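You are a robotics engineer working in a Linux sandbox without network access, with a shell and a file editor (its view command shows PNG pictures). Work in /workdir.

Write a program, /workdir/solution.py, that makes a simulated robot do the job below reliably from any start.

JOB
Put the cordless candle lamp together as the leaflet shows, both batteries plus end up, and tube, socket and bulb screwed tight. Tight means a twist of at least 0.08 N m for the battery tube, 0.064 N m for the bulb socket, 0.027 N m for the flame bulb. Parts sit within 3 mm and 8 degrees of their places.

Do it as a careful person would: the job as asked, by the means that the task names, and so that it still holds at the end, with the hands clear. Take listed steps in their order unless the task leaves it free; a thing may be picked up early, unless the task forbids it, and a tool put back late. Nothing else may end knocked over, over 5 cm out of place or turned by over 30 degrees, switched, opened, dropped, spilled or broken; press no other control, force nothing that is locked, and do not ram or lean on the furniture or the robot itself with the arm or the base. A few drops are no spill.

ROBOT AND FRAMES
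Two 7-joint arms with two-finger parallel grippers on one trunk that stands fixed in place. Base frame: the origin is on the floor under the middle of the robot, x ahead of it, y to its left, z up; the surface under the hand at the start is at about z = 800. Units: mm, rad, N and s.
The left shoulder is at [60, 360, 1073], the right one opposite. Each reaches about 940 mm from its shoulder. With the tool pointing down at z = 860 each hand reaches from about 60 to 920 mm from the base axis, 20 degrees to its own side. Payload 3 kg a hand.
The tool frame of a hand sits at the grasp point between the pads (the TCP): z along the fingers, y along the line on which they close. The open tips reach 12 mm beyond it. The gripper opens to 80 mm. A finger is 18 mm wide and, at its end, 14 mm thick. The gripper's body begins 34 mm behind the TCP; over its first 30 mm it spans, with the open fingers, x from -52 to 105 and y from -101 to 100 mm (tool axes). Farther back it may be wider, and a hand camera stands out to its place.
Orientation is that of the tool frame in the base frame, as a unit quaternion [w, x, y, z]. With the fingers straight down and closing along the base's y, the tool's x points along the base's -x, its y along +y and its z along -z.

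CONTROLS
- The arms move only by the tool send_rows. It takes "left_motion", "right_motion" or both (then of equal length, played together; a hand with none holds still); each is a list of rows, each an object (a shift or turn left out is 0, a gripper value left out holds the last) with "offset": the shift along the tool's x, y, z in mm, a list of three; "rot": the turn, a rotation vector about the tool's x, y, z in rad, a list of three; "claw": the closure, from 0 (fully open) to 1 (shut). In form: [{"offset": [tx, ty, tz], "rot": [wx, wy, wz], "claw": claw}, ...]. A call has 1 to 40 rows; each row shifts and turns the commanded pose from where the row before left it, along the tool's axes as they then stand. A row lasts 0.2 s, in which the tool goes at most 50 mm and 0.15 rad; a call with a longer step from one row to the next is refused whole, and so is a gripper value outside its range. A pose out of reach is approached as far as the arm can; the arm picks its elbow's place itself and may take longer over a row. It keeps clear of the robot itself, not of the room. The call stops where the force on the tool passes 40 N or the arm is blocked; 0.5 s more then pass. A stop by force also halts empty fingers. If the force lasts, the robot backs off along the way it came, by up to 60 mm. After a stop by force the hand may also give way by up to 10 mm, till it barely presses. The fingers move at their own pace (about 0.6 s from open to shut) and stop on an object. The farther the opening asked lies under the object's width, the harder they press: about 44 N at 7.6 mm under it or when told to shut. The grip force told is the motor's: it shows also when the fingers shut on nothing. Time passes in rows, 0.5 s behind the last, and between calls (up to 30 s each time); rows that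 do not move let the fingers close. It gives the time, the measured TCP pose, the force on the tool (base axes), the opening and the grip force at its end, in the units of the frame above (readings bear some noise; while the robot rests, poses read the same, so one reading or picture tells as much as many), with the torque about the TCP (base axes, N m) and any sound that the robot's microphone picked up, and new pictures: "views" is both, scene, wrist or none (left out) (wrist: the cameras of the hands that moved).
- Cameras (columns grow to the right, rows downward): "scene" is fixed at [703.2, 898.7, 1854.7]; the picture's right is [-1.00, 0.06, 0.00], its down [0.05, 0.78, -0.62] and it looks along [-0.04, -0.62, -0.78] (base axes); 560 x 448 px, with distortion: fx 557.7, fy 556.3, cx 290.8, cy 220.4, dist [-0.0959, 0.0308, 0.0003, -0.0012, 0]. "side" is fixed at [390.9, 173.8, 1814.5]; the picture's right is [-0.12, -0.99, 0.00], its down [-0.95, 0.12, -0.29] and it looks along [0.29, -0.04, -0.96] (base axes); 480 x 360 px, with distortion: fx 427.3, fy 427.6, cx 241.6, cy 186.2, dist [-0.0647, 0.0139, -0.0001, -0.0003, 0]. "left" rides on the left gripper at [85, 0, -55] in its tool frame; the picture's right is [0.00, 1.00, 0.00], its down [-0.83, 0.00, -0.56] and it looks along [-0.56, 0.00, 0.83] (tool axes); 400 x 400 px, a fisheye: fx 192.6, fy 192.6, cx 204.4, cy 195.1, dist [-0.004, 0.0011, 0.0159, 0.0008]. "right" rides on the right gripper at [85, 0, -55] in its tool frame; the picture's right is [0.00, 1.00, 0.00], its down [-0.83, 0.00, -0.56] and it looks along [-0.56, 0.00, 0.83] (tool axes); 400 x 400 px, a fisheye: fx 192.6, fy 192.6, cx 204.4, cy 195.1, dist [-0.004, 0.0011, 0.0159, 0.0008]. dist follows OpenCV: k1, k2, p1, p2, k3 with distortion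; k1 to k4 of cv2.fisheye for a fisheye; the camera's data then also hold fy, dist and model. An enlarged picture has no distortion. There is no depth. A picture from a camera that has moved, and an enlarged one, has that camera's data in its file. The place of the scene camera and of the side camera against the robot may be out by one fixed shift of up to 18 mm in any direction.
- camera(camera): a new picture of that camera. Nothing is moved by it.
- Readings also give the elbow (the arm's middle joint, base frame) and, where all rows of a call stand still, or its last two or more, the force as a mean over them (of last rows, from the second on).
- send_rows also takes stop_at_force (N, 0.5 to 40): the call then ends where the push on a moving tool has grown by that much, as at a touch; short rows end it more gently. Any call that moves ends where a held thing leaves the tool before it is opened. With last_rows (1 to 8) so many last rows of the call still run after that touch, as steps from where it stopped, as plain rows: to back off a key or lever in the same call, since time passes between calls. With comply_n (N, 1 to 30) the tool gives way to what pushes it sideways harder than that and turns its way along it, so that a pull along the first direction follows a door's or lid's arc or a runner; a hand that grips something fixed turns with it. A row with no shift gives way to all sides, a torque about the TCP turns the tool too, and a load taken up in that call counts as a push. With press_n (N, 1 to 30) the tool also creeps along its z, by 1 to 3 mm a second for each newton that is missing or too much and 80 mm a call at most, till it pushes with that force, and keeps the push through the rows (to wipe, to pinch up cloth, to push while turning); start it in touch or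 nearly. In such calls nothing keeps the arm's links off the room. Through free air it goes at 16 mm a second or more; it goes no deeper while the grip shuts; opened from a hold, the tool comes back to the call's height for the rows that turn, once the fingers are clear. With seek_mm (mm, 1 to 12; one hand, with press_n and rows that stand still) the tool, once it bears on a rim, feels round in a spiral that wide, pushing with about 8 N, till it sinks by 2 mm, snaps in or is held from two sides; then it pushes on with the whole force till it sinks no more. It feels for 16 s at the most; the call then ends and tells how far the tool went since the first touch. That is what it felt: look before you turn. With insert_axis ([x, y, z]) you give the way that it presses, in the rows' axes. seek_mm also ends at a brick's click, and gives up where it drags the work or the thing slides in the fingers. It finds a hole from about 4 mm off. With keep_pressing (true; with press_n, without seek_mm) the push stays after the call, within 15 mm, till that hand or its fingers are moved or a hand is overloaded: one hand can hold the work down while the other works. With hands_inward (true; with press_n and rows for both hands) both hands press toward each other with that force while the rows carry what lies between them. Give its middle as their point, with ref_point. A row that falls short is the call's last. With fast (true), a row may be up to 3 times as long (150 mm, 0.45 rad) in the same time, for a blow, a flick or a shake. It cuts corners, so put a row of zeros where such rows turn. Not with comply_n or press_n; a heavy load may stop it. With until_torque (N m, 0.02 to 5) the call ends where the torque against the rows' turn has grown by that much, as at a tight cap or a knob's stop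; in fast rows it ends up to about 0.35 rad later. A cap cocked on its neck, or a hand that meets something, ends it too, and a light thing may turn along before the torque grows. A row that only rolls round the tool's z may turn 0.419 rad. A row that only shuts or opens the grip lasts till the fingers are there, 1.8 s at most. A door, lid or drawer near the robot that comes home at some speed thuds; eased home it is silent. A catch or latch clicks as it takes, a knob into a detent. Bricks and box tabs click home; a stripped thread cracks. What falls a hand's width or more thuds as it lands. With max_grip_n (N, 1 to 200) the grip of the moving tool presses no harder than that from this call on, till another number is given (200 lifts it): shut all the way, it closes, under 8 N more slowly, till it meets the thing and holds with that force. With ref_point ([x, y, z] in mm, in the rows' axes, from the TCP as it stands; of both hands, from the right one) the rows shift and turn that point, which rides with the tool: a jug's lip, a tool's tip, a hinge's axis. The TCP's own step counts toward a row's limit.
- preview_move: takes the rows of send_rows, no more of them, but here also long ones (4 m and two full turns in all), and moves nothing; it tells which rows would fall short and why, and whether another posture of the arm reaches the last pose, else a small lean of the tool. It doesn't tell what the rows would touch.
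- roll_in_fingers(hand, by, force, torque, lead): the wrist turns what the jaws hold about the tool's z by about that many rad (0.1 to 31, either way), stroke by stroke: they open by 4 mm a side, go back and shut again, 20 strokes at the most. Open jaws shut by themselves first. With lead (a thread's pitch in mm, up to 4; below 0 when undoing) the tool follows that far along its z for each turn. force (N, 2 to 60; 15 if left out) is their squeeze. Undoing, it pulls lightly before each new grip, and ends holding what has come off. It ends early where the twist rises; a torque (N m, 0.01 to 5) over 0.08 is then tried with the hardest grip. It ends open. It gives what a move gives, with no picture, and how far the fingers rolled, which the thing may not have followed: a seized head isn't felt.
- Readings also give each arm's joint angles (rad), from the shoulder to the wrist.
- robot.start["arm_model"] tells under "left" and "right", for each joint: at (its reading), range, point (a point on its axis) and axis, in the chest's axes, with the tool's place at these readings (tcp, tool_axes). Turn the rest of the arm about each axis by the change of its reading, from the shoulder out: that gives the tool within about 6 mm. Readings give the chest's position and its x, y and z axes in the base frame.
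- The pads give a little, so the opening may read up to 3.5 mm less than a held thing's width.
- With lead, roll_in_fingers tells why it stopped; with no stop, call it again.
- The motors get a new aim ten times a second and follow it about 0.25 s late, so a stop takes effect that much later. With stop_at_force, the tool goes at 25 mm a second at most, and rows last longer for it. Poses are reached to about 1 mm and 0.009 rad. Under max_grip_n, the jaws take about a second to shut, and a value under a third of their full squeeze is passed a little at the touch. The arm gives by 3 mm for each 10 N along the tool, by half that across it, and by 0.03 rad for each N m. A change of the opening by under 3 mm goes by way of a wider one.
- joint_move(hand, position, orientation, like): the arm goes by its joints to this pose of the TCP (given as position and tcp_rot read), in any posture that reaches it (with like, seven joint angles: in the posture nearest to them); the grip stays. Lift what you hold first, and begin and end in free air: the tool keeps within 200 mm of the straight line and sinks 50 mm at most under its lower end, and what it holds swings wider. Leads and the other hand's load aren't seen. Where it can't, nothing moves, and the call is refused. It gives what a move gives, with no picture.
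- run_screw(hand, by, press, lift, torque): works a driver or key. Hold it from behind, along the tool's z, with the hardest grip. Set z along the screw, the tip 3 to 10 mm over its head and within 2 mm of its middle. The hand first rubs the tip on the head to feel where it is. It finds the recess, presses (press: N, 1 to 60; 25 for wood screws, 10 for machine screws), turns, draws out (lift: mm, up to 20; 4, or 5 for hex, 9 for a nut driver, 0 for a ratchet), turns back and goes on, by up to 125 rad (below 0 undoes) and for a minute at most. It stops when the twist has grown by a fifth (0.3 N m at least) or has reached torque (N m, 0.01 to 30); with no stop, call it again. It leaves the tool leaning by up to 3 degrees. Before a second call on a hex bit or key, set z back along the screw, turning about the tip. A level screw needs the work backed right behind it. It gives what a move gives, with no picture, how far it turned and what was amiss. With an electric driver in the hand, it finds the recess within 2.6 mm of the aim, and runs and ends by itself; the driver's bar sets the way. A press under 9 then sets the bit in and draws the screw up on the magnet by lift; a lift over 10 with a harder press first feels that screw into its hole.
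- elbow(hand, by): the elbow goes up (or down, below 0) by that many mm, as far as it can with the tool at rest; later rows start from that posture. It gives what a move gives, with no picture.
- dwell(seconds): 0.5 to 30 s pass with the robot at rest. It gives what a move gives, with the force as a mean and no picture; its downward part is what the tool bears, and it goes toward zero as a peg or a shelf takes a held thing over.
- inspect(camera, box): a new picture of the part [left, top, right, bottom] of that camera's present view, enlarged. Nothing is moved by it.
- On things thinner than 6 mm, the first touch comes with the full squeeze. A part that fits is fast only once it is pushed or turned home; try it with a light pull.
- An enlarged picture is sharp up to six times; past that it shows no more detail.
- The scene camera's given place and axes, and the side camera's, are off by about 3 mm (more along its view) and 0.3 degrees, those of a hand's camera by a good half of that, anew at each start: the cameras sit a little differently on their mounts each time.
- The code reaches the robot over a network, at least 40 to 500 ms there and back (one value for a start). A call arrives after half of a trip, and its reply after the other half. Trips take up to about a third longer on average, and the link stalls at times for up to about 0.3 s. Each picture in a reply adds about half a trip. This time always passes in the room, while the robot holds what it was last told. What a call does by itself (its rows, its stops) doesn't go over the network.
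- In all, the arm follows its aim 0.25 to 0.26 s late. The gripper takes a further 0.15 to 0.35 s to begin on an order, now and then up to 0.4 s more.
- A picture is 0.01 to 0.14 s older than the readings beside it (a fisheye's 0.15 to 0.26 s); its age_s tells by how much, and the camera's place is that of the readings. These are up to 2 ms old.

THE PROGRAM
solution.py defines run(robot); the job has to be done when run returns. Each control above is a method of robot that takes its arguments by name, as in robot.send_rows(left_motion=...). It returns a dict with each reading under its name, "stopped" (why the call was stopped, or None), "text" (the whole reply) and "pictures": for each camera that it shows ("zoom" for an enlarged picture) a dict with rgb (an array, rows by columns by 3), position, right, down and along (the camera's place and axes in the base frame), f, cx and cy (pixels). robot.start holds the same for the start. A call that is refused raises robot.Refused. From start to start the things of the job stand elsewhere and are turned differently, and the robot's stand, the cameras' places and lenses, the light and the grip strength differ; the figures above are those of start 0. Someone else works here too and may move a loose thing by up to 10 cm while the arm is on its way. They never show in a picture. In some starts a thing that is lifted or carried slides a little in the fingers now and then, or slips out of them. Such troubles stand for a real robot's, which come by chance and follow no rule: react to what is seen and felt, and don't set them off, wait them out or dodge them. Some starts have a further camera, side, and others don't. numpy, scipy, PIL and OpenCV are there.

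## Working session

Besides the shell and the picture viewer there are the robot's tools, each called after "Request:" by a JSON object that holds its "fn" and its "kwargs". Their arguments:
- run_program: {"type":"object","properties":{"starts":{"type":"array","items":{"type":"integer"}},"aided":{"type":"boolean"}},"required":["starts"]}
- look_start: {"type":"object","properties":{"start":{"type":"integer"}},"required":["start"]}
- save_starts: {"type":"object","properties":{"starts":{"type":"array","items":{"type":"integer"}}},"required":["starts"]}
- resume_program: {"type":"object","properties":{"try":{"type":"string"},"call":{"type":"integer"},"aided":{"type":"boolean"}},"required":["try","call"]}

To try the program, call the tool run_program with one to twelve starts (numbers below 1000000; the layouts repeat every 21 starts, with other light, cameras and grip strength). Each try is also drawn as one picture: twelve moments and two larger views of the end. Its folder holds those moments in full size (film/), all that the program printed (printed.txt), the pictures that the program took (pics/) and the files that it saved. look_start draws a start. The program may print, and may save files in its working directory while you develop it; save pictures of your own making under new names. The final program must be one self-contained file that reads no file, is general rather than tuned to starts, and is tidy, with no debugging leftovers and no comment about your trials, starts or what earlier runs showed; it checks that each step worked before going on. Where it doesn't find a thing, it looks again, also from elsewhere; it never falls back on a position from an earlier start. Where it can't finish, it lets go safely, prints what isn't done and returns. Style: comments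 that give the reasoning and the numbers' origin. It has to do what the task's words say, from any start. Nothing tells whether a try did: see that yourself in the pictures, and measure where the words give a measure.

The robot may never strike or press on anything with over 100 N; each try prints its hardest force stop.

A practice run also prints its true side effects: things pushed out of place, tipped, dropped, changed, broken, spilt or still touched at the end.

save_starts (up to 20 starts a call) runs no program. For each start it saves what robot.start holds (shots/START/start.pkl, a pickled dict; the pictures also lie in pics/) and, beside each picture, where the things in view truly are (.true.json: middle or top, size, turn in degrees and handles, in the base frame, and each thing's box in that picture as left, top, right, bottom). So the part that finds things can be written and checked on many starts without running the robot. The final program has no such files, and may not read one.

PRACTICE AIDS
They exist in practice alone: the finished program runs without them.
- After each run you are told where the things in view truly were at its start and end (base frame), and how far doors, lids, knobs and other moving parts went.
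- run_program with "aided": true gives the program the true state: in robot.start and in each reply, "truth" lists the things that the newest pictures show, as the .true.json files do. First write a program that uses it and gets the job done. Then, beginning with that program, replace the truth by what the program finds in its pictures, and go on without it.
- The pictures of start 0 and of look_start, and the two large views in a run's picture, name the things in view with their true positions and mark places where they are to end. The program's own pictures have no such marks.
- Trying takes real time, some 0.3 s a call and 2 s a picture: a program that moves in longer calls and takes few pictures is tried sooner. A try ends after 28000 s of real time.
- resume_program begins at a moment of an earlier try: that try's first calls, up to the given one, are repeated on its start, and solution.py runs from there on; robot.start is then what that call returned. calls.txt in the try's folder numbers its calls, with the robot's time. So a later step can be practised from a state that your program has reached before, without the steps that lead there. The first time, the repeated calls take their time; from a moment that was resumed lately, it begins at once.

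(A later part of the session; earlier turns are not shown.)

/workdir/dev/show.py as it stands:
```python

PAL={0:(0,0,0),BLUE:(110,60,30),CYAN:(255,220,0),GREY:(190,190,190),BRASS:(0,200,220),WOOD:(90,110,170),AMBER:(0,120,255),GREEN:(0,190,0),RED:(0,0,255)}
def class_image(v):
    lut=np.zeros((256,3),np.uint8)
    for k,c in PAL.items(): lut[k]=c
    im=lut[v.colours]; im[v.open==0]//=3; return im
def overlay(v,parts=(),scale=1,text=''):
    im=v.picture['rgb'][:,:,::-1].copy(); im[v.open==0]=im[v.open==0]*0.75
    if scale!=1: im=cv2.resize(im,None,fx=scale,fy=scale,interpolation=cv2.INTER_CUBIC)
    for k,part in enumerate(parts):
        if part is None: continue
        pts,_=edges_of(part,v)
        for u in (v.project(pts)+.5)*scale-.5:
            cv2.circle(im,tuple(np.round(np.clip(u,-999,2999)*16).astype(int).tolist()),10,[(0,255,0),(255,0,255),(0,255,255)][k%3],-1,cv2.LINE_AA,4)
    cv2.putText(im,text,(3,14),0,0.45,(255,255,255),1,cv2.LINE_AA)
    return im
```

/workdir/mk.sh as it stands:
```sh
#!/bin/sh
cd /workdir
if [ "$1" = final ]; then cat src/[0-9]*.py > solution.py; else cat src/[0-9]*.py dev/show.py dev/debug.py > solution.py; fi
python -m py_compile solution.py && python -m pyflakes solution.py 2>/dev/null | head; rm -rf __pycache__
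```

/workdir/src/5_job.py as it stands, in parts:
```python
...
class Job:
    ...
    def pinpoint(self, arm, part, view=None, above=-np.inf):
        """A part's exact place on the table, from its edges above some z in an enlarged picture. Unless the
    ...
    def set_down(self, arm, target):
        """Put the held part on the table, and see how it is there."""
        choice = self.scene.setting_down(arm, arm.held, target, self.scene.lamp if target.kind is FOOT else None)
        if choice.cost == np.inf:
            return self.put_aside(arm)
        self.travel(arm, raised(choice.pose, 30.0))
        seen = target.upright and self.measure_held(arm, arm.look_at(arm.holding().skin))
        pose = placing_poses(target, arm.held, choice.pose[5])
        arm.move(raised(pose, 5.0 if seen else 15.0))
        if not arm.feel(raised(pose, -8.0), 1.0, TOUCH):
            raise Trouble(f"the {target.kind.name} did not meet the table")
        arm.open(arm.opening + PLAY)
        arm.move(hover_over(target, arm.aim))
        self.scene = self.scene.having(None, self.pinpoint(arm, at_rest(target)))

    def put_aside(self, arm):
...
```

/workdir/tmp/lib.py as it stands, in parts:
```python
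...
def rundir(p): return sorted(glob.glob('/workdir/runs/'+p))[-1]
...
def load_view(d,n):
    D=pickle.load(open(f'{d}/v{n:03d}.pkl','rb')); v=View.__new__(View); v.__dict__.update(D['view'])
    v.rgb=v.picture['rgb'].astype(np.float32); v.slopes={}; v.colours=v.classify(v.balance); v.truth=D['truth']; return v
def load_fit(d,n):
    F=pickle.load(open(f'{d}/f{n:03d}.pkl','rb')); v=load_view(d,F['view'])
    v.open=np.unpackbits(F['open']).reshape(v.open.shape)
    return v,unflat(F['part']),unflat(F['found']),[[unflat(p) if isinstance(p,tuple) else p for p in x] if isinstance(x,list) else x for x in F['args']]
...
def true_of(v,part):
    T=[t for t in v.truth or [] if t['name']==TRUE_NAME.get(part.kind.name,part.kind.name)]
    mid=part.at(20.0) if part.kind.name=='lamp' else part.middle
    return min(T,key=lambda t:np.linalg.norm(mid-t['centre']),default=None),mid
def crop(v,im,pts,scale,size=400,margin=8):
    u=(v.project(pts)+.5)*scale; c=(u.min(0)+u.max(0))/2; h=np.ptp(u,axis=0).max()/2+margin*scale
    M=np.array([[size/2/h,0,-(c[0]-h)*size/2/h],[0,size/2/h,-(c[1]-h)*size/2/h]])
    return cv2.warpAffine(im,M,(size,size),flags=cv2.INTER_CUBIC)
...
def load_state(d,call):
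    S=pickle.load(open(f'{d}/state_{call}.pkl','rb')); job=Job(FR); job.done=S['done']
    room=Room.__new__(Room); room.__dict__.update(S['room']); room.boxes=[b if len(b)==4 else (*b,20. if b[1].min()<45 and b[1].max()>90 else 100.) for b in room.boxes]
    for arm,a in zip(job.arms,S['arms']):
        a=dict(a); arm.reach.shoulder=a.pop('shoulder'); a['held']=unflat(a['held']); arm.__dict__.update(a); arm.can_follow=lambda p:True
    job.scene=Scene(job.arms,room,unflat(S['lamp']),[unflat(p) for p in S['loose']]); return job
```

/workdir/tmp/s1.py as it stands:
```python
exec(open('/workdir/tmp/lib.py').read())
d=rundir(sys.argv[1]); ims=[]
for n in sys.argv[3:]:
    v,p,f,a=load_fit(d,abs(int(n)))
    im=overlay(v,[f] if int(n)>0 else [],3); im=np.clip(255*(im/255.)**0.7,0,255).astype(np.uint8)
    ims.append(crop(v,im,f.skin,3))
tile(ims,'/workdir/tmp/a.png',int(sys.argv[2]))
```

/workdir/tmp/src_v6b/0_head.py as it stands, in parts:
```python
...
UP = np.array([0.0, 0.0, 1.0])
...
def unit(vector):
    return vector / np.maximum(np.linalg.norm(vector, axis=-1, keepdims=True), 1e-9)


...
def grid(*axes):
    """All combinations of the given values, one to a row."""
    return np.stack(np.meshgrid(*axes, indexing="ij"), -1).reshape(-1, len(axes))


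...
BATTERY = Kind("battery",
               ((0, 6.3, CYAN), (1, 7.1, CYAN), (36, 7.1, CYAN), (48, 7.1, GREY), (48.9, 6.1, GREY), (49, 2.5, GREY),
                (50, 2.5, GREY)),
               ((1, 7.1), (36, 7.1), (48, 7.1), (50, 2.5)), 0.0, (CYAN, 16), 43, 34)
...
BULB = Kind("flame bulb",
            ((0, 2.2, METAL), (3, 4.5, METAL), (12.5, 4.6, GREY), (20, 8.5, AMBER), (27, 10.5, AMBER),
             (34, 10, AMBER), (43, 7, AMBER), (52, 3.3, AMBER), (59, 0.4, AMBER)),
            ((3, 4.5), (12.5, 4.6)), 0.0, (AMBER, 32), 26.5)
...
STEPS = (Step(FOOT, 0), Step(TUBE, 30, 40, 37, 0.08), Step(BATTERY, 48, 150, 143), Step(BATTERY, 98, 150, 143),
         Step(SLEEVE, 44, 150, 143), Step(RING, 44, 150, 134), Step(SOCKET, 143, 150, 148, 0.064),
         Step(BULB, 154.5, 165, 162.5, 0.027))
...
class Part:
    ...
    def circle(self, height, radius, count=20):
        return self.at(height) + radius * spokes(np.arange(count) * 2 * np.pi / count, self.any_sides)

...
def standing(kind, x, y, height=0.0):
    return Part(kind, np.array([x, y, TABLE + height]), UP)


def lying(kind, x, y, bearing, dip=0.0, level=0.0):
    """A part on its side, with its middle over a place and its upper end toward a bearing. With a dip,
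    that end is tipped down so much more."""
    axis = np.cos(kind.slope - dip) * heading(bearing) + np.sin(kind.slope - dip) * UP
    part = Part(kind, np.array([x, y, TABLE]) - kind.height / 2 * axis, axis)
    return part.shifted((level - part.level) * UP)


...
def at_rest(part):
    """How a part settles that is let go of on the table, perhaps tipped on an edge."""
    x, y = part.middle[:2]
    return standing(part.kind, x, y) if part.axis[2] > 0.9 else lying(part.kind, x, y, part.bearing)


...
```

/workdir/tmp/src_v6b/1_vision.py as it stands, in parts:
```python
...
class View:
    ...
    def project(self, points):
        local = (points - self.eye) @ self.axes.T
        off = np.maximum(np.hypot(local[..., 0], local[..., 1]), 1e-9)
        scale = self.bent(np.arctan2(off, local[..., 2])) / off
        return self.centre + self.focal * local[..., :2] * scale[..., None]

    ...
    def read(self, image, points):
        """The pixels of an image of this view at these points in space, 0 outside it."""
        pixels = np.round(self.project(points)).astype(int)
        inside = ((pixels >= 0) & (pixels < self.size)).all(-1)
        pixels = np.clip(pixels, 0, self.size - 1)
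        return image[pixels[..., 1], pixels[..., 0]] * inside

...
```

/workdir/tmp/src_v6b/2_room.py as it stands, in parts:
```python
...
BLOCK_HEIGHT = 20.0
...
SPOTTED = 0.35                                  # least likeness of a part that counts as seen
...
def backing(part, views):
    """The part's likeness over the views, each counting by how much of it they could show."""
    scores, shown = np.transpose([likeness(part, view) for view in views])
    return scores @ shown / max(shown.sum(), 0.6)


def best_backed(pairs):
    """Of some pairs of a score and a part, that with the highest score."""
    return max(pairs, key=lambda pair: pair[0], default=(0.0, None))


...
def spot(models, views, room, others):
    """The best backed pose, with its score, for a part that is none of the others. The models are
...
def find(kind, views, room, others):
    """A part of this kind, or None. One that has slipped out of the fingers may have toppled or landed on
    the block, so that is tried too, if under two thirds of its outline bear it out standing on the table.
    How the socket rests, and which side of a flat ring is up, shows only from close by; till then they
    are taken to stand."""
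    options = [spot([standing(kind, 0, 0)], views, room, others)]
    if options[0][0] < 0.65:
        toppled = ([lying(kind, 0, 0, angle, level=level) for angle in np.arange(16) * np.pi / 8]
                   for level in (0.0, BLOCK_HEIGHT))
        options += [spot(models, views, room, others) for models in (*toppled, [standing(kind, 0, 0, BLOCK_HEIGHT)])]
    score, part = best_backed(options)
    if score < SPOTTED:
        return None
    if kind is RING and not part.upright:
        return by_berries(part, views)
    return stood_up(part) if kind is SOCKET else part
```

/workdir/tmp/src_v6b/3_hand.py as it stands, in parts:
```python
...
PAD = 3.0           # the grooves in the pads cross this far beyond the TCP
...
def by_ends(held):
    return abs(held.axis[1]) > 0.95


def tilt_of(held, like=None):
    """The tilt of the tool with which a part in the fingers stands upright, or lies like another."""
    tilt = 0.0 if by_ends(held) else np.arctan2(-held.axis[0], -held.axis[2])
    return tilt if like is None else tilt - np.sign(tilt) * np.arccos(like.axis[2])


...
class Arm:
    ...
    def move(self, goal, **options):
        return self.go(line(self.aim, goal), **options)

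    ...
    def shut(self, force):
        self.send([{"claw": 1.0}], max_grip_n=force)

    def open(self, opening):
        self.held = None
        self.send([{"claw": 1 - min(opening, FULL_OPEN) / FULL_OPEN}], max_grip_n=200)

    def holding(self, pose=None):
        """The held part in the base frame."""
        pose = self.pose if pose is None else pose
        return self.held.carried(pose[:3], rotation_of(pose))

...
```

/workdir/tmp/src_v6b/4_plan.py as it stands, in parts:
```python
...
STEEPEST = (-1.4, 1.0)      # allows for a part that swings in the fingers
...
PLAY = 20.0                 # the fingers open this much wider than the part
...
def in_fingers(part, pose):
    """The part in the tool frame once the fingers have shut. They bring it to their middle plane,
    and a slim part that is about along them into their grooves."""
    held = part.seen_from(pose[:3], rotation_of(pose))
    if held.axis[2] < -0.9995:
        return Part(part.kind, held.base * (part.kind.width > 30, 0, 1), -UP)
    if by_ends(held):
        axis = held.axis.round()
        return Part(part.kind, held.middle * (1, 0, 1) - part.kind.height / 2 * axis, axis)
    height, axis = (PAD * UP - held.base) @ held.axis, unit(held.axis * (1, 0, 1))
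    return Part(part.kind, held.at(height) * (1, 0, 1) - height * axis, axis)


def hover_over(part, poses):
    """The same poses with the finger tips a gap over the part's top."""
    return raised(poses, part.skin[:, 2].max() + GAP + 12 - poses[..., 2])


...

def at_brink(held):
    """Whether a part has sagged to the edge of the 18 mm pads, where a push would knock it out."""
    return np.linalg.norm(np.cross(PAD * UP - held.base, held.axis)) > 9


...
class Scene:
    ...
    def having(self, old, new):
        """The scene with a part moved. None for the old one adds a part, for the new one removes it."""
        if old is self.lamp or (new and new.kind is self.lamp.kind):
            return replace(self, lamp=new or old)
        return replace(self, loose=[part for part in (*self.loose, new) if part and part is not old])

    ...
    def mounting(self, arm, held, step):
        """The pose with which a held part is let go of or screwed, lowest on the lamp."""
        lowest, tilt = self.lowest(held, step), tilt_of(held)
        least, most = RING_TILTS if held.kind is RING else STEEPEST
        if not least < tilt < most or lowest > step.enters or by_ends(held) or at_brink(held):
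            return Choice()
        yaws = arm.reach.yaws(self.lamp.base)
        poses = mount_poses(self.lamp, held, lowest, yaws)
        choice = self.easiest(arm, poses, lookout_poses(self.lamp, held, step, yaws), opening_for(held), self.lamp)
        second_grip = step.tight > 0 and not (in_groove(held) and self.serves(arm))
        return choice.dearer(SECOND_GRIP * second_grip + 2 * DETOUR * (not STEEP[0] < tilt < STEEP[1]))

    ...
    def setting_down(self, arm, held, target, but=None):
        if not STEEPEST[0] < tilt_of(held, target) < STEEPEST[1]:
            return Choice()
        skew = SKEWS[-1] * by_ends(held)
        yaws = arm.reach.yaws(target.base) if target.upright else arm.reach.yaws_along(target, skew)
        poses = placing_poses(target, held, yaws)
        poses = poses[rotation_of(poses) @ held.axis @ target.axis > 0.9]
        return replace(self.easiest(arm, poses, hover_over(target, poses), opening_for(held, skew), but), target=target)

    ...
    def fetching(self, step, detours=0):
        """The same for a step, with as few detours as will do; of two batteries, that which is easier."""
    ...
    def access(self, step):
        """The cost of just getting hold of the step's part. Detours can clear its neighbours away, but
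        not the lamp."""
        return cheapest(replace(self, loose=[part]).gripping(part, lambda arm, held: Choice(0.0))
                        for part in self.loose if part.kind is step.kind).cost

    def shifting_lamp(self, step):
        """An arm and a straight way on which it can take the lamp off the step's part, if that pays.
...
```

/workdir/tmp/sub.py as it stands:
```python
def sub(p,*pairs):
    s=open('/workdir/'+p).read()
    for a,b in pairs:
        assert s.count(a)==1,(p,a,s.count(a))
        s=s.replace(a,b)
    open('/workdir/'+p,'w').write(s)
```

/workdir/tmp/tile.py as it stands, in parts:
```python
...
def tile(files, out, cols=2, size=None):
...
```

```bash
cd /workdir; grep -n -E "SABOTAGE|! trouble| spot .*battery" runs/049_start236/log.txt | head -24 | cut -c1-190; ls runs/049_start236 | grep -v -E "^f[0-9]|^v[0-9]" | tr '\n' ' '; echo; ls runs/049_start236/film runs/049_start245/film | tr '\n' ' '; cat tmp/d4.py; cat tmp/t_noway.py; ls runs/049_start245 | grep state | tr '\n' ' '
```

```text
9: 20    31 spot battery tube in v1+7 0.91 [577.4  98.9 800. ] [0.0, 0.0, 1.0] err [-0.6  0.9  0. ] tilt 0/0
13: 20    31 spot battery in v1+7 0.87 [ 756.1 -234.5  800. ] [0.0, 0.0, 1.0] err [-0.9  0.5  0. ] tilt 0/0
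14: 20    31 spot battery in v1+7 0.82 [ 606.9 -378.   800. ] [0.0, 0.0, 1.0] err [-0.1  2.   0. ] tilt 0/0
95: 85   204 SABOTAGE drop battery 21 24
98: 87   212 ! trouble in insert the battery left the fingers
99: 87   212 ! trouble in add the battery left the fingers
112:106   242 spot battery in v19+7 0.88 [ 756.3 -234.2  800. ] [0.0, 0.0, 1.0] err [-0.7  0.8  0. ] tilt 0/0
113:106   242 spot battery in v19+7 0.00
114:106   242 spot battery in v19+7 0.07 [652.6 -17.  807.1] [0.92, 0.38, 0.0] err [ 7.7  5.5 -4.9] tilt 90/103
115:106   242 spot battery in v19+7 0.00
116:106   242 spot battery in v19+7 0.00
124:112   270 ! trouble in confirm the battery does not sit as it should
125:112   270 ! trouble in add the battery does not sit as it should
137:130   298 spot battery in v29+7 0.89 [ 756.7 -234.   800. ] [0.0, 0.0, 1.0] err [-0.3  1.   0. ] tilt 0/0
138:130   298 spot battery in v29+7 0.00
139:130   298 spot battery in v29+7 0.05 [655.8 -15.3 807.1] [0.91, 0.41, 0.0] err [10.6  8.  -4.9] tilt 90/103
140:130   298 spot battery in v29+7 0.00
141:130   298 spot battery in v29+7 0.00
149:136   326 ! trouble in confirm the battery does not sit as it should
150:136   326 ! trouble in add the battery does not sit as it should
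163:155   356 spot battery in v39+7 0.89 [ 756.3 -233.3  800. ] [0.0, 0.0, 1.0] err [-0.7  1.7  0. ] tilt 0/0
164:155   356 spot battery in v39+7 0.00
165:155   356 spot battery in v39+7 0.18 [655.8 -15.8 807.1] [1.0, -0.01, 0.0] err [12.8 -3.1 -4.9] tilt 90/103
166:155   356 spot battery in v39+7 0.00
calls.txt film film.png log.txt pics printed.txt solution.py state_106.pkl state_130.pkl state_155.pkl state_178.pkl state_203.pkl state_227.pkl state_250.pkl state_275.pkl state_299.pkl state_323.pkl state_348.pkl state_35.pkl state_75.pkl 
runs/049_start236/film: 00_0s.png 01_26s.png 02_78s.png 03_115s.png 04_148s.png 05_191s.png 06_260s.png 07_333s.png 08_415s.png 09_582s.png 10_730s.png 11_872s.png  runs/049_start245/film: 00_0s.png 01_21s.png 02_69s.png 03_95s.png 04_116s.png 05_167s.png 06_221s.png 07_279s.png 08_370s.png 09_479s.png 10_589s.png 11_704s.png exec(open('/workdir/tmp/lib.py').read())
d=rundir(sys.argv[1]); ims=[]
for n in sys.argv[3:]:
    v=load_view(d,int(n)); im=v.picture['rgb'][:,:,::-1].copy(); ims.append(cv2.resize(im,(400,400)))
tile(ims,'/workdir/tmp/a.png',int(sys.argv[2]))
exec(open('/workdir/tmp/lib.py').read())
import re
ims=[]
for r in ('025_start44','026_start48','027_start52','027_start54','028_start52','029_start86','031_start87','034_start135','043_start156','045_start205'):
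    d=rundir(r); calls=sorted(int(re.findall(r'state_(\d+)',f)[0]) for f in glob.glob(d+'/state_*.pkl'))
    if not calls: print(r,'no state'); continue
    try: job=load_state(d,calls[-1])
    except Exception as e: print(r,repr(e)); continue
    for a in job.arms: a.shunned=[]
    step=STEPS[job.done]; t0=time.time(); c=job.scene.fetching(step,2); sc=job.scene
    P=[p for p in sc.loose if p.kind is step.kind]
    print(r,step.kind.name,f'cost {c.cost:.0f} t {time.time()-t0:.0f}',[(p.middle,p.axis.round(2).tolist()) for p in P],'lamp',sc.lamp.base[:2])
    im=np.full((400,400,3),255,np.uint8); cen=P[0].middle if P else sc.lamp.base
    def px(p): return (np.stack([200-(p[...,1]-cen[1]),200-(p[...,0]-cen[0])],-1)).astype(int)
    room=sc.room; cv2.rectangle(im,*px(np.array([[room.front,room.left],[room.back,room.right]])).tolist(),(200,150,100),1)
    for pts,col in [(room.points,(150,150,150))]+[(p.skin,(0,0,255) if p in P else (0,130,0)) for p in sc.parts]:
        for u in px(pts): cv2.circle(im,u.tolist(),1,col,-1)
    cv2.putText(im,f'{r} {c.cost:.0f}',(3,14),0,0.5,(0,0,0),1); ims.append(cv2.resize(im,(300,300),interpolation=cv2.INTER_AREA))
tile(ims,'/workdir/tmp/a.png',5)
state_106.pkl state_126.pkl state_146.pkl state_167.pkl state_187.pkl state_208.pkl state_228.pkl state_248.pkl state_271.pkl state_37.pkl state_66.pkl state_86.pkl 
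```

```bash
cd /workdir/tmp; cat > d5.py <<'E'
exec(open('/workdir/tmp/lib.py').read())
ims=[]
for r,ns,pt in (('049_start236',range(19,27),[668,-30,812]),('049_start245',None,[674,143,813])):
    d=rundir(r)
    if ns is None:
        import re; L=[l for l in open(d+'/log.txt') if 'spot battery tube' in l]; n0=int(re.findall(r'in v(\d+)',L[-1])[0]); ns=range(n0,n0+8)
    k=0
    for n in ns:
        v=load_view(d,n); u=v.project(np.array(pt,float))
        if (u>30).all() and (u<v.size-30).all() and k<3:
            k+=1; im=cv2.resize(v.picture['rgb'][:,:,::-1],None,fx=3,fy=3); ims.append(crop(v,im,np.array(pt)+grid([-70,70],[-70,70],[0]),3,330))
tile(ims,'/workdir/tmp/a.png',3)
E
OMP_NUM_THREADS=1 python d5.py; grep -E "spot battery tube|trouble in add" ../runs/049_start245/log.txt | head -12 | cut -c1-170
```

```text
 20    24 spot battery tube in v1+7 0.89 [ 592.3 -292.   800. ] [0.0, 0.0, 1.0] err [-0.7  1.   0. ] tilt 0/0
 47   103 ! trouble in add the battery tube left the fingers
 66   126 spot battery tube in v15+7 0.38 [671.4  97.3 800. ] [0.0, 0.0, 1.0] err [ -2.6 -45.7  47. ] tilt 0/94
 66   126 spot battery tube in v15+7 1.00 [693.1  94.  816.8] [0.92, -0.38, -0.06] err [ 74.5 -71.9   0.2] tilt 93/94
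 66   126 spot battery tube in v15+7 0.00
 66   126 spot battery tube in v15+7 0.00
 66   126 ! trouble in add there is no way to bring the battery tube to the lamp
 86   180 spot battery tube in v23+7 0.34 [672.2 100.  800. ] [0.0, 0.0, 1.0] err [ -1.8 -43.   47. ] tilt 0/94
 86   180 spot battery tube in v23+7 0.94 [671.6  83.4 816.8] [0.06, 1.0, -0.06] err [1.  0.2 0.2] tilt 93/94
 86   180 spot battery tube in v23+7 0.00
 86   180 spot battery tube in v23+7 0.00
 86   180 ! trouble in add there is no way to bring the battery tube to the lamp
```

View /workdir/tmp/a.png

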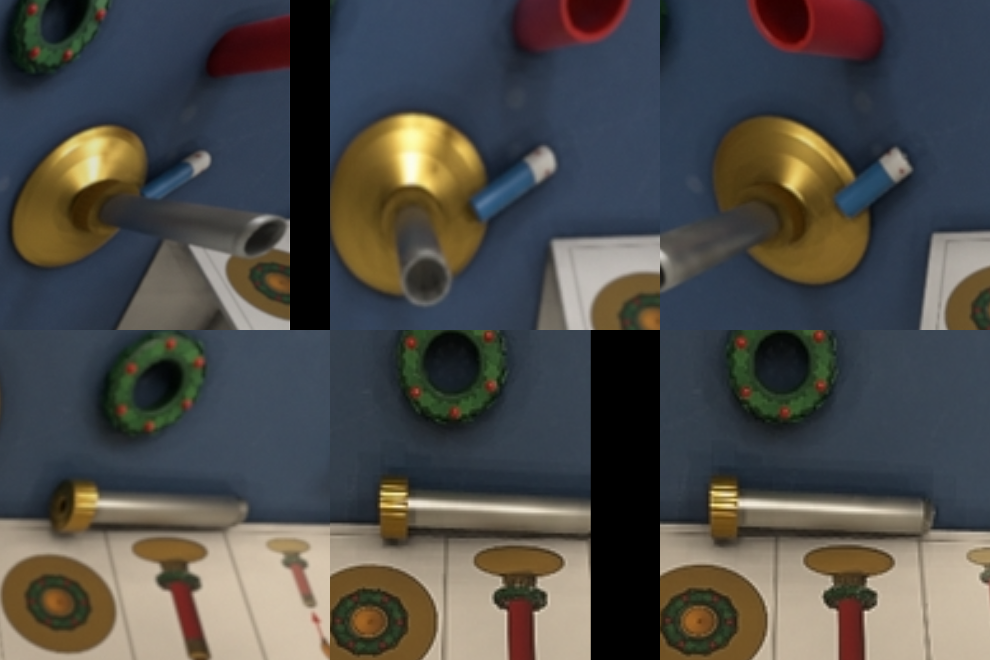

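```bash
cd /workdir/tmp; cat > d6.py <<'E'
exec(open('/workdir/tmp/lib.py').read())
d=rundir('049_start240')
for n in (61,62,63,64):
    v,p,f,a=load_fit(d,n); t,mid=true_of(v,f); print(n,np.degrees(f.bearing).round(1),f.axis.round(2).tolist(),t)
E
OMP_NUM_THREADS=1 python d6.py; OMP_NUM_THREADS=1 python s1.py 049_start240 3 61 62 63; cat t_held.py | head -40; cat t_held9.py
```

```text
61 -67.7 [0.38, -0.93, 0.0] {'name': 'flame bulb', 'centre': [861.0, -192.0, 810.0], 'size': [21.0, 21.0, 59.0], 'yaw': 22.0, 'tilt': 90, 'foot_top_z': [795.0, 825.0]}
62 102.0 [-0.21, 0.98, 0.0] {'name': 'flame bulb', 'centre': [817.0, -214.0, 810.0], 'size': [21.0, 21.0, 59.0], 'yaw': -168.0, 'tilt': 90, 'foot_top_z': [795.0, 825.0]}
63 101.9 [-0.21, 0.98, 0.0] {'name': 'flame bulb', 'centre': [817.0, -214.0, 810.0], 'size': [21.0, 21.0, 59.0], 'yaw': -168.0, 'tilt': 90, 'foot_top_z': [795.0, 825.0]}
64 -150.2 [-0.0, -0.0, 1.0] {'name': 'flame bulb', 'centre': [801.0, -388.0, 1009.0], 'size': [21.0, 21.0, 59.0], 'yaw': -17.0, 'tilt': 15, 'foot_top_z': [977.0, 1041.0]}
exec(open('/workdir/tmp/lib.py').read())
import re
rows=[]
for d in sorted(glob.glob('/workdir/runs/*')):
    if not os.path.exists(d+'/log.txt'): continue
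    L=open(d+'/log.txt').read().splitlines()
    for l in L:
        m=re.search(r'#(\d+) v(\d+) fit1s (.*?) moved.*err.* (-?[0-9.]+)$',l)
        if m and os.path.exists(f'{d}/f{int(m[1]):03d}.pkl'): rows.append((d,int(m[1]),m[3],float(m[4])))
print(len(rows), sum(abs(r[3])>35 for r in rows))
pickle.dump(rows,open('/workdir/tmp/held.pkl','wb'))
import collections
print(collections.Counter((r[2],abs(r[3])>35) for r in rows))
print(collections.Counter(r[0].split('/')[-1][:3] for r in rows))
exec(open('/workdir/tmp/lib.py').read())
from types import SimpleNamespace as NS
rows=pickle.load(open('/workdir/tmp/held.pkl','rb')); tot=[]
for d,n,name,tilt in rows[int(sys.argv[1])::2]:
    v,p,f,a=load_fit(d,n); T,mid=true_of(v,p); tool=v.tool_position,v.tool_rotation
    if not T: continue
    arm=NS(held=p.seen_from(*tool)); ok=Job.measure_held(None,arm,v); q=arm.held.carried(*tool)
    e=np.linalg.norm(q.middle-T['centre']); t=np.degrees(np.arccos(min(q.axis[2],1)))-min(T['tilt'],180-T['tilt']); tot.append(e)
    if e>3.2 or abs(t)>4 or not ok: print(d.split('/')[-1],n,name[-7:],f"{np.degrees(tilt_of(arm.held)):.0f} ok={ok} e{e:.0f} t{t:.0f}",end='; ')
print('mean',np.mean(tot))
```

View /workdir/tmp/a.png

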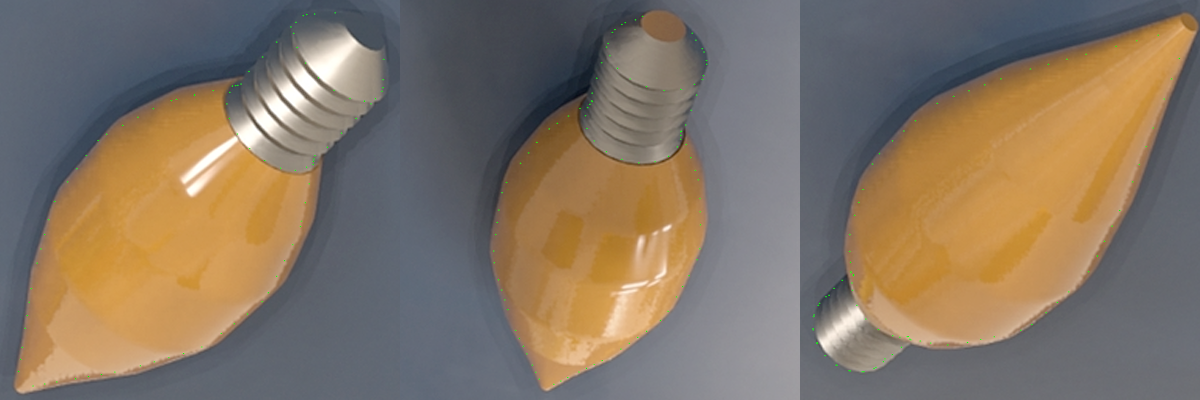

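```bash
cd /workdir/tmp; cat sub.py; cat > e1.py <<'E'
from sub import sub
sub('../src/4_plan.py',
('''    """The part in the tool frame once the fingers have shut. They bring it to their middle plane,
    and a slim part that is about along them into their grooves."""''',
'''    """The part in the tool frame once the fingers have shut. They bring it to their middle plane,
    the round bulb only about half way, and a slim part that is about along them into their grooves."""'''),
('''    height, axis = (PAD * UP - held.base) @ held.axis, unit(held.axis * (1, 0, 1))
''','''    height, axis = (PAD * UP - held.base) @ held.axis, unit(held.axis * (1, 0.5 * (part.kind is BULB), 1))
'''),
('''def at_brink(held):''','''def askew(held):
    """Whether a part would lean sideways at any tilt of the tool."""
    return abs(held.axis[1]) > 0.1


def at_brink(held):'''),
('lowest > step.enters or by_ends(held) or','lowest > step.enters or askew(held) or'),
('''        if not STEEPEST[0] < tilt_of(held, target) < STEEPEST[1]:
''','''        if not STEEPEST[0] < tilt_of(held, target) < STEEPEST[1] or (target.upright and askew(held)):
'''))
sub('../src/5_job.py',
('''        arm.open(arm.opening + PLAY)
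        arm.move(hover_over(target, arm.aim))
        self.scene = self.scene.having(None, self.pinpoint(arm, at_rest(target)))
''','''        part = at_rest(arm.holding())
        arm.open(arm.opening + PLAY)
        arm.move(hover_over(target, arm.aim))
        self.scene = self.scene.having(None, self.pinpoint(arm, part))
'''))
sub('../src/2_room.py',
('''    """A part of this kind, or None. One that has slipped out of the fingers may have toppled or landed on
    the block, so that is tried too, if under two thirds of its outline bear it out standing on the table.
    How the socket rests, and which side of a flat ring is up, shows only from close by; till then they
    are taken to stand."""
    options = [spot([standing(kind, 0, 0)], views, room, others)]
    if options[0][0] < 0.65:
        toppled = ([lying(kind, 0, 0, angle, level=level) for angle in np.arange(16) * np.pi / 8]
                   for level in (0.0, BLOCK_HEIGHT))
        options += [spot(models, views, room, others) for models in (*toppled, [standing(kind, 0, 0, BLOCK_HEIGHT)])]
    score, part = best_backed(options)
''','''    """A part of this kind, or None. One that has slipped out of the fingers may have toppled or landed on
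    the block, so that is tried too, if under two thirds of its outline bear it out standing on the table.
    Failing that, one end may be propped up by 10 mm on the foot's rim. How the socket rests, and which
    side of a flat ring is up, shows only from close by; till then they are taken to stand."""
    def toppled(dip=0.0, level=0.0):
        return [lying(kind, 0, 0, angle, dip, level) for angle in np.arange(16) * np.pi / 8]

    options = []
    for enough, ways in ((0.65, [[standing(kind, 0, 0)]]),
                         (SPOTTED, [toppled(), toppled(level=BLOCK_HEIGHT), [standing(kind, 0, 0, BLOCK_HEIGHT)]]),
                         (SPOTTED, [toppled(rise / kind.height) for rise in (-10, 10)])):
        options += [spot(models, views, room, others) for models in ways]
        score, part = best_backed(options)
        if score > enough:
            break
'''))
E
python e1.py; cat > t_prop.py <<'E'
exec(open('/workdir/tmp/lib.py').read())
d=rundir('049_start236')
for call,n0 in ((106,19),(130,29),(155,39)):
    job=load_state(d,call); views=[load_view(d,n) for n in range(n0,n0+8)]; sc=job.scene; t0=time.time()
    p=find(BATTERY,views,sc.room,sc.parts); print(call,p and (p.middle,p.axis.round(2).tolist(),round(backing(p,views),2)),round(time.time()-t0,1))
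    if p:
        job.scene=sc=replace(sc,loose=[q for q in sc.loose if q.kind is not BATTERY]+[p]); t0=time.time()
        for a in job.arms: a.shunned=[]
        s=sc.shifting_lamp(STEPS[2]); c=sc.fetching(STEPS[2],2); print('   access',sc.access(STEPS[2]),'shift',s.arm and s.target.base,'fetch',c.cost,c.pose,c.target and c.target.base,round(time.time()-t0))
E
OMP_NUM_THREADS=1 python t_prop.py; cat ../mkawk.sh ../dev/awk*.py
```

```text
def sub(p,*pairs):
    s=open('/workdir/'+p).read()
    for a,b in pairs:
        assert s.count(a)==1,(p,a,s.count(a))
        s=s.replace(a,b)
    open('/workdir/'+p,'w').write(s)
106 None 2.8
130 None 3.5
155 None 4.5
#!/bin/sh
# mkawk.sh shifts leaves "[steps]" where seed
cd /workdir
{ cat src/[0-9]*.py dev/show.py dev/debug.py; echo "SHIFTS = $1; LEAVES = $2; LEAVE_STEPS = $3; WHERE = '$4'; SEED = ${5:-0}"; cat dev/awk.py; } > solution.py
python -m py_compile solution.py; rm -rf __pycache__
# ---- practice only: force lamp shifts; leave parts on the block or beside the foot ----
_fetch = Job.fetch; _insert = Job.insert; D = dict(shifted=set(), left=set(), rng=None)
def rng(job):
    if D['rng'] is None:
        D['rng'] = np.random.default_rng(int(1e3 * abs(job.robot.start['pictures']['left']['rgb'].mean())) + SEED)
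        D['shift_at'] = set(D['rng'].choice(range(1, 8), SHIFTS, replace=False).tolist())
        D['leave_at'] = set(D['rng'].choice(LEAVE_STEPS, LEAVES, replace=False).tolist())
    return D['rng']
def fetch(self, step):
    rng(self)
    if self.done in D['shift_at'] and self.done not in D['shifted']:
        D['shifted'].add(self.done); access = Scene.access; first = [True]
        def fake(scene, step):
            if first: first.pop(); return np.inf
            return D['rng'].uniform(0, 100)
        Scene.access = fake; shift = self.scene.shifting_lamp(step); Scene.access = access
        log('SABOTAGE shift', self.done, shift.target and shift.target.base - self.scene.lamp.base)
        if shift.arm: self.shift_lamp(shift.arm, shift.target)
    return _fetch(self, step)
def insert(self, arm, step):
    r = rng(self)
    if self.done in D['leave_at'] and self.done not in D['left']:
        D['left'].add(self.done); sc = self.scene; held = arm.held
        for _ in range(300):
            tip = r.choice([0, 1, 1]) * 0.9
            if WHERE == 'block':
                middle, half, axes, _ = next(b for b in sc.room.boxes if b[3] == BLOCK_HEIGHT)
                long = axes[:, int(half[1] > half[0])]; place = middle + long * r.uniform(-30, 30) + 23 * UP
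                bearing = np.arctan2(long[1], long[0]) + np.pi * r.integers(2)
            else:
                a = r.uniform(0, 2 * np.pi); place = sc.lamp.base + (49 + held.kind.widest) * heading(a) + 3 * UP; bearing = a + np.pi / 2 * r.choice([-1, 1]); tip = 0.9
            axis = np.cos(tip) * UP + np.sin(tip) * heading(bearing)
            target = Part(held.kind, place - (tip > 0) * 0.4 * held.kind.height * heading(bearing), axis); target = target.shifted((place[2] - TABLE - target.level) * UP)
            c = sc.setting_down(arm, held, target) if not tip else None
            if tip:
                yaws = arm.reach.yaws_along(target)
                poses = np.vstack([poses_for(target.base, held.base, yaws, tilt_of(held) + s * tip) for s in (-1, 1)]).reshape(-1, 6)
                poses = poses[rotation_of(poses) @ held.axis @ target.axis > 0.99]
                c = sc.easiest(arm, poses, hover_over(target, poses), opening_for(held))
            if c.cost < 400: break
        else: log('no awkward place'); return _insert(self, arm, step)
        log('SABOTAGE leave', held.kind.name, WHERE, tip, target.base)
        self.travel(arm, raised(c.pose, 30.0)); arm.move(c.pose); arm.open(arm.opening + 20); arm.move(raised(arm.aim, 60.0)); self.offers = 1
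        raise Trouble('left in an awkward place on purpose')
    return _insert(self, arm, step)
Job.fetch, Job.insert = fetch, insertTraceback (most recent call last):
  File "/workdir/tmp/e1.py", line 2, in <module>
    sub('../src/4_plan.py',
    ~~~^^^^^^^^^^^^^^^^^^^^
    ('''    """The part in the tool frame once the fingers have shut. They bring it to their middle plane,
    ^^^^^^^^^^^^^^^^^^^^^^^^^^^^^^^^^^^^^^^^^^^^^^^^^^^^^^^^^^^^^^^^^^^^^^^^^^^^^^^^^^^^^^^^^^^^^^^^^^^^^^
    ...<14 lines>...
    ''','''        if not STEEPEST[0] < tilt_of(held, target) < STEEPEST[1] or (target.upright and askew(held)):
    ^^^^^^^^^^^^^^^^^^^^^^^^^^^^^^^^^^^^^^^^^^^^^^^^^^^^^^^^^^^^^^^^^^^^^^^^^^^^^^^^^^^^^^^^^^^^^^^^^^^^^^^^^^^^
    '''))
    ^^^^^
  File "/workdir/tmp/sub.py", line 2, in sub
    s=open('/workdir/'+p).read()
      ~~~~^^^^^^^^^^^^^^^
FileNotFoundError: [Errno 2] No such file or directory: '/workdir/../src/4_plan.py'
```

```bash
cd /workdir/tmp; sed -i "s#'../src/#'src/#" e1.py; python e1.py && OMP_NUM_THREADS=1 python t_prop.py
```

```text
106 (array([666.7, -13. , 811.5]), [-0.52, 0.83, -0.2], np.float64(0.68)) 11.1
   access inf shift [ 681.9 -118.3  800. ] fetch inf None None 35
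130 (array([667.3, -13.2, 811.5]), [-0.53, 0.82, -0.2], np.float64(0.73)) 10.9
   access inf shift [ 768.3 -118.2  800. ] fetch inf None None 36
155 (array([668.1, -13.2, 811.5]), [-0.56, 0.81, -0.2], np.float64(0.73)) 10.4
   access inf shift [ 769.1 -118.9  800. ] fetch inf None None 34
```

```bash
cd /workdir/tmp; grep -l "no way to bring" ../runs/*/printed.txt | sed 's/.*runs.//; s/.printed.txt//' | tr '\n' ' '; cat > t_noway2.py <<'E'
exec(open('/workdir/tmp/lib.py').read())
import re
ims=[]
for f in sorted(glob.glob('/workdir/runs/*/printed.txt')):
    if open(f).read().count('no way to bring')<2: continue
    d=os.path.dirname(f); r=d.split('/')[-1]; calls=sorted(int(re.findall(r'state_(\d+)',f)[0]) for f in glob.glob(d+'/state_*.pkl'))
    if not calls: continue
    try: job=load_state(d,calls[-1])
    except Exception as e: print(r,repr(e)); continue
    for a in job.arms: a.shunned=[]
    step=STEPS[job.done]; sc=job.scene
    P=[p for p in sc.loose if p.kind is step.kind]
    if not P: continue
    acc=sc.access(step); sh=sc.shifting_lamp(step)
    print(r,step.kind.name,f'access {acc:.0f} shift {sh.cost:.0f}',[(p.middle,p.axis.round(2).tolist()) for p in P])
    im=np.full((400,400,3),255,np.uint8); cen=P[0].middle if P else sc.lamp.base
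    def px(p): return (np.stack([200-(p[...,1]-cen[1]),200-(p[...,0]-cen[0])],-1)).astype(int)
    room=sc.room; cv2.rectangle(im,*px(np.array([[room.front,room.left],[room.back,room.right]])).tolist(),(200,150,100),1)
    for pts,col in [(room.points,(150,150,150))]+[(p.skin,(0,0,255) if p in P else (0,130,0)) for p in sc.parts]:
        for u in px(pts): cv2.circle(im,u.tolist(),1,col,-1)
    cv2.putText(im,f'{r} {acc:.0f} {sh.cost:.0f}',(3,14),0,0.5,(0,0,0),1); ims.append(cv2.resize(im,(280,280),interpolation=cv2.INTER_AREA))
tile(ims,'/workdir/tmp/a.png',4)
E
OMP_NUM_THREADS=1 python t_noway2.py
```

```text
025_start44 026_start48 027_start52 027_start54 028_start52 029_start86 031_start87 034_start135 035_start141 043_start156 045_start205 049_start245 025_start44 battery access 31 shift -89 [(array([ 908.9, -297.4,  807.1]), [0.79, -0.62, 0.0])]
027_start54 flame bulb access 227 shift 107 [(array([ 744.3, -383.5,  810.5]), [-0.2, -0.98, 0.0])]
029_start86 battery access inf shift inf [(array([940.2,  83. , 807.1]), [-0.74, 0.67, 0.0])]
031_start87 battery access inf shift 122 [(array([ 954.7, -198.9,  825. ]), [0.0, 0.0, 1.0])]
034_start135 bulb socket access inf shift inf [(array([ 935.1, -338.1,  811. ]), [0.0, 0.0, 1.0])]
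043_start156 battery access 57 shift -63 [(array([ 660.3, -256.1,  807.1]), [0.37, -0.93, 0.0])]
045_start205 battery access inf shift 436 [(array([678.5, 140. , 807.1]), [0.0, 1.0, 0.0])]
049_start245 battery tube access inf shift inf [(array([676.4, 142.9, 813.2]), [0.09, 0.99, -0.06])]
```

View /workdir/tmp/a.png

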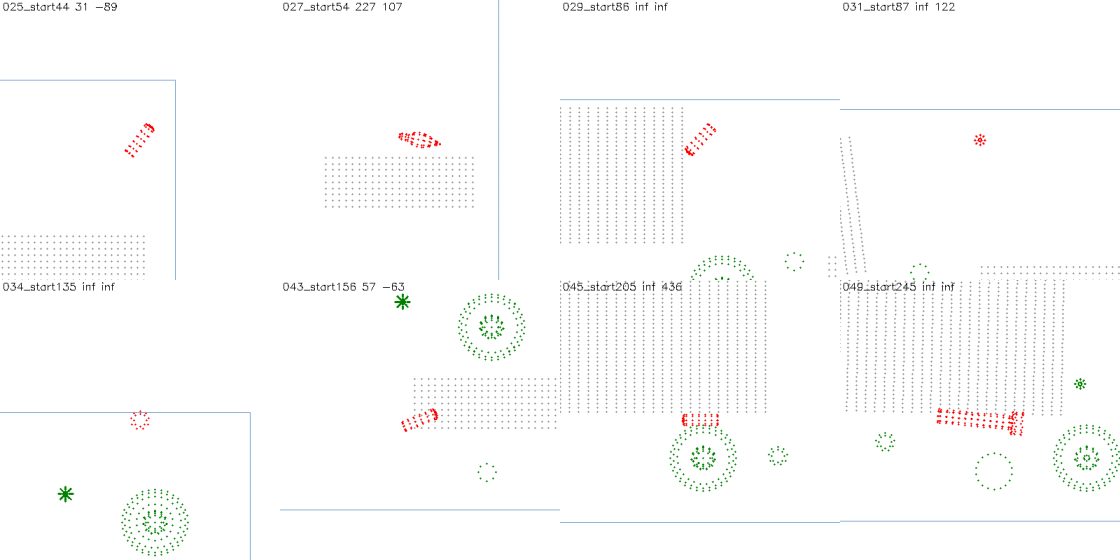

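```bash
cd /workdir; cp -r src tmp/src_v6c; ./mk.sh; cat tmp/sum.py
```

```text
import sys,glob,re
for d in sorted(glob.glob('/workdir/runs/'+sys.argv[1])):
    L=open(d+'/log.txt').read().splitlines(); out=[]
    for i,l in enumerate(L):
        if 'trouble in' in l and (i+1==len(L) or 'trouble in' not in L[i+1]): out.append(l[:3].strip()+':'+l.split('trouble in ')[1][:70])
        if 'seek_mm' in l: out.append(l[:3].strip()+':seek'+(re.findall(r'touch: (\[.*?\])',l) or [''])[0])
        if 'left the tool' in l: out.append(l[:3].strip()+':SLIP'+re.findall(r'(\[.*?\]) F',l)[0]+re.findall(r'row \d+',l)[0]+'/'+re.findall(r'n=(\d+)',l)[0])
        if 'heard' in l: out.append(l[:3].strip()+':'+re.findall(r'heard[^\'"]*',l)[0][:30])
        if 'preview' in l or 'REFUSED' in l: out.append(l[:3].strip()+':'+l[12:130])
        m=re.search(r'fit1s? (.*?) moved \[(.*?)\]',l)
        if m and abs(float(m[2].split()[2]))>2.5 and 'fit2 lamp' not in L[i-1] and 'fit1' not in L[i-1]: out.append(l[:3].strip()+f':slid {m[1]} {m[2].split()[2]}')
        if re.search(r' spot .*\+0 ',l): out.append(l[:3].strip()+':'+l[10:70])
    print(d.split('/')[-1],L[-1][:9],' | '.join(out)[:int(sys.argv[2]) if len(sys.argv)>2 else 700])
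```

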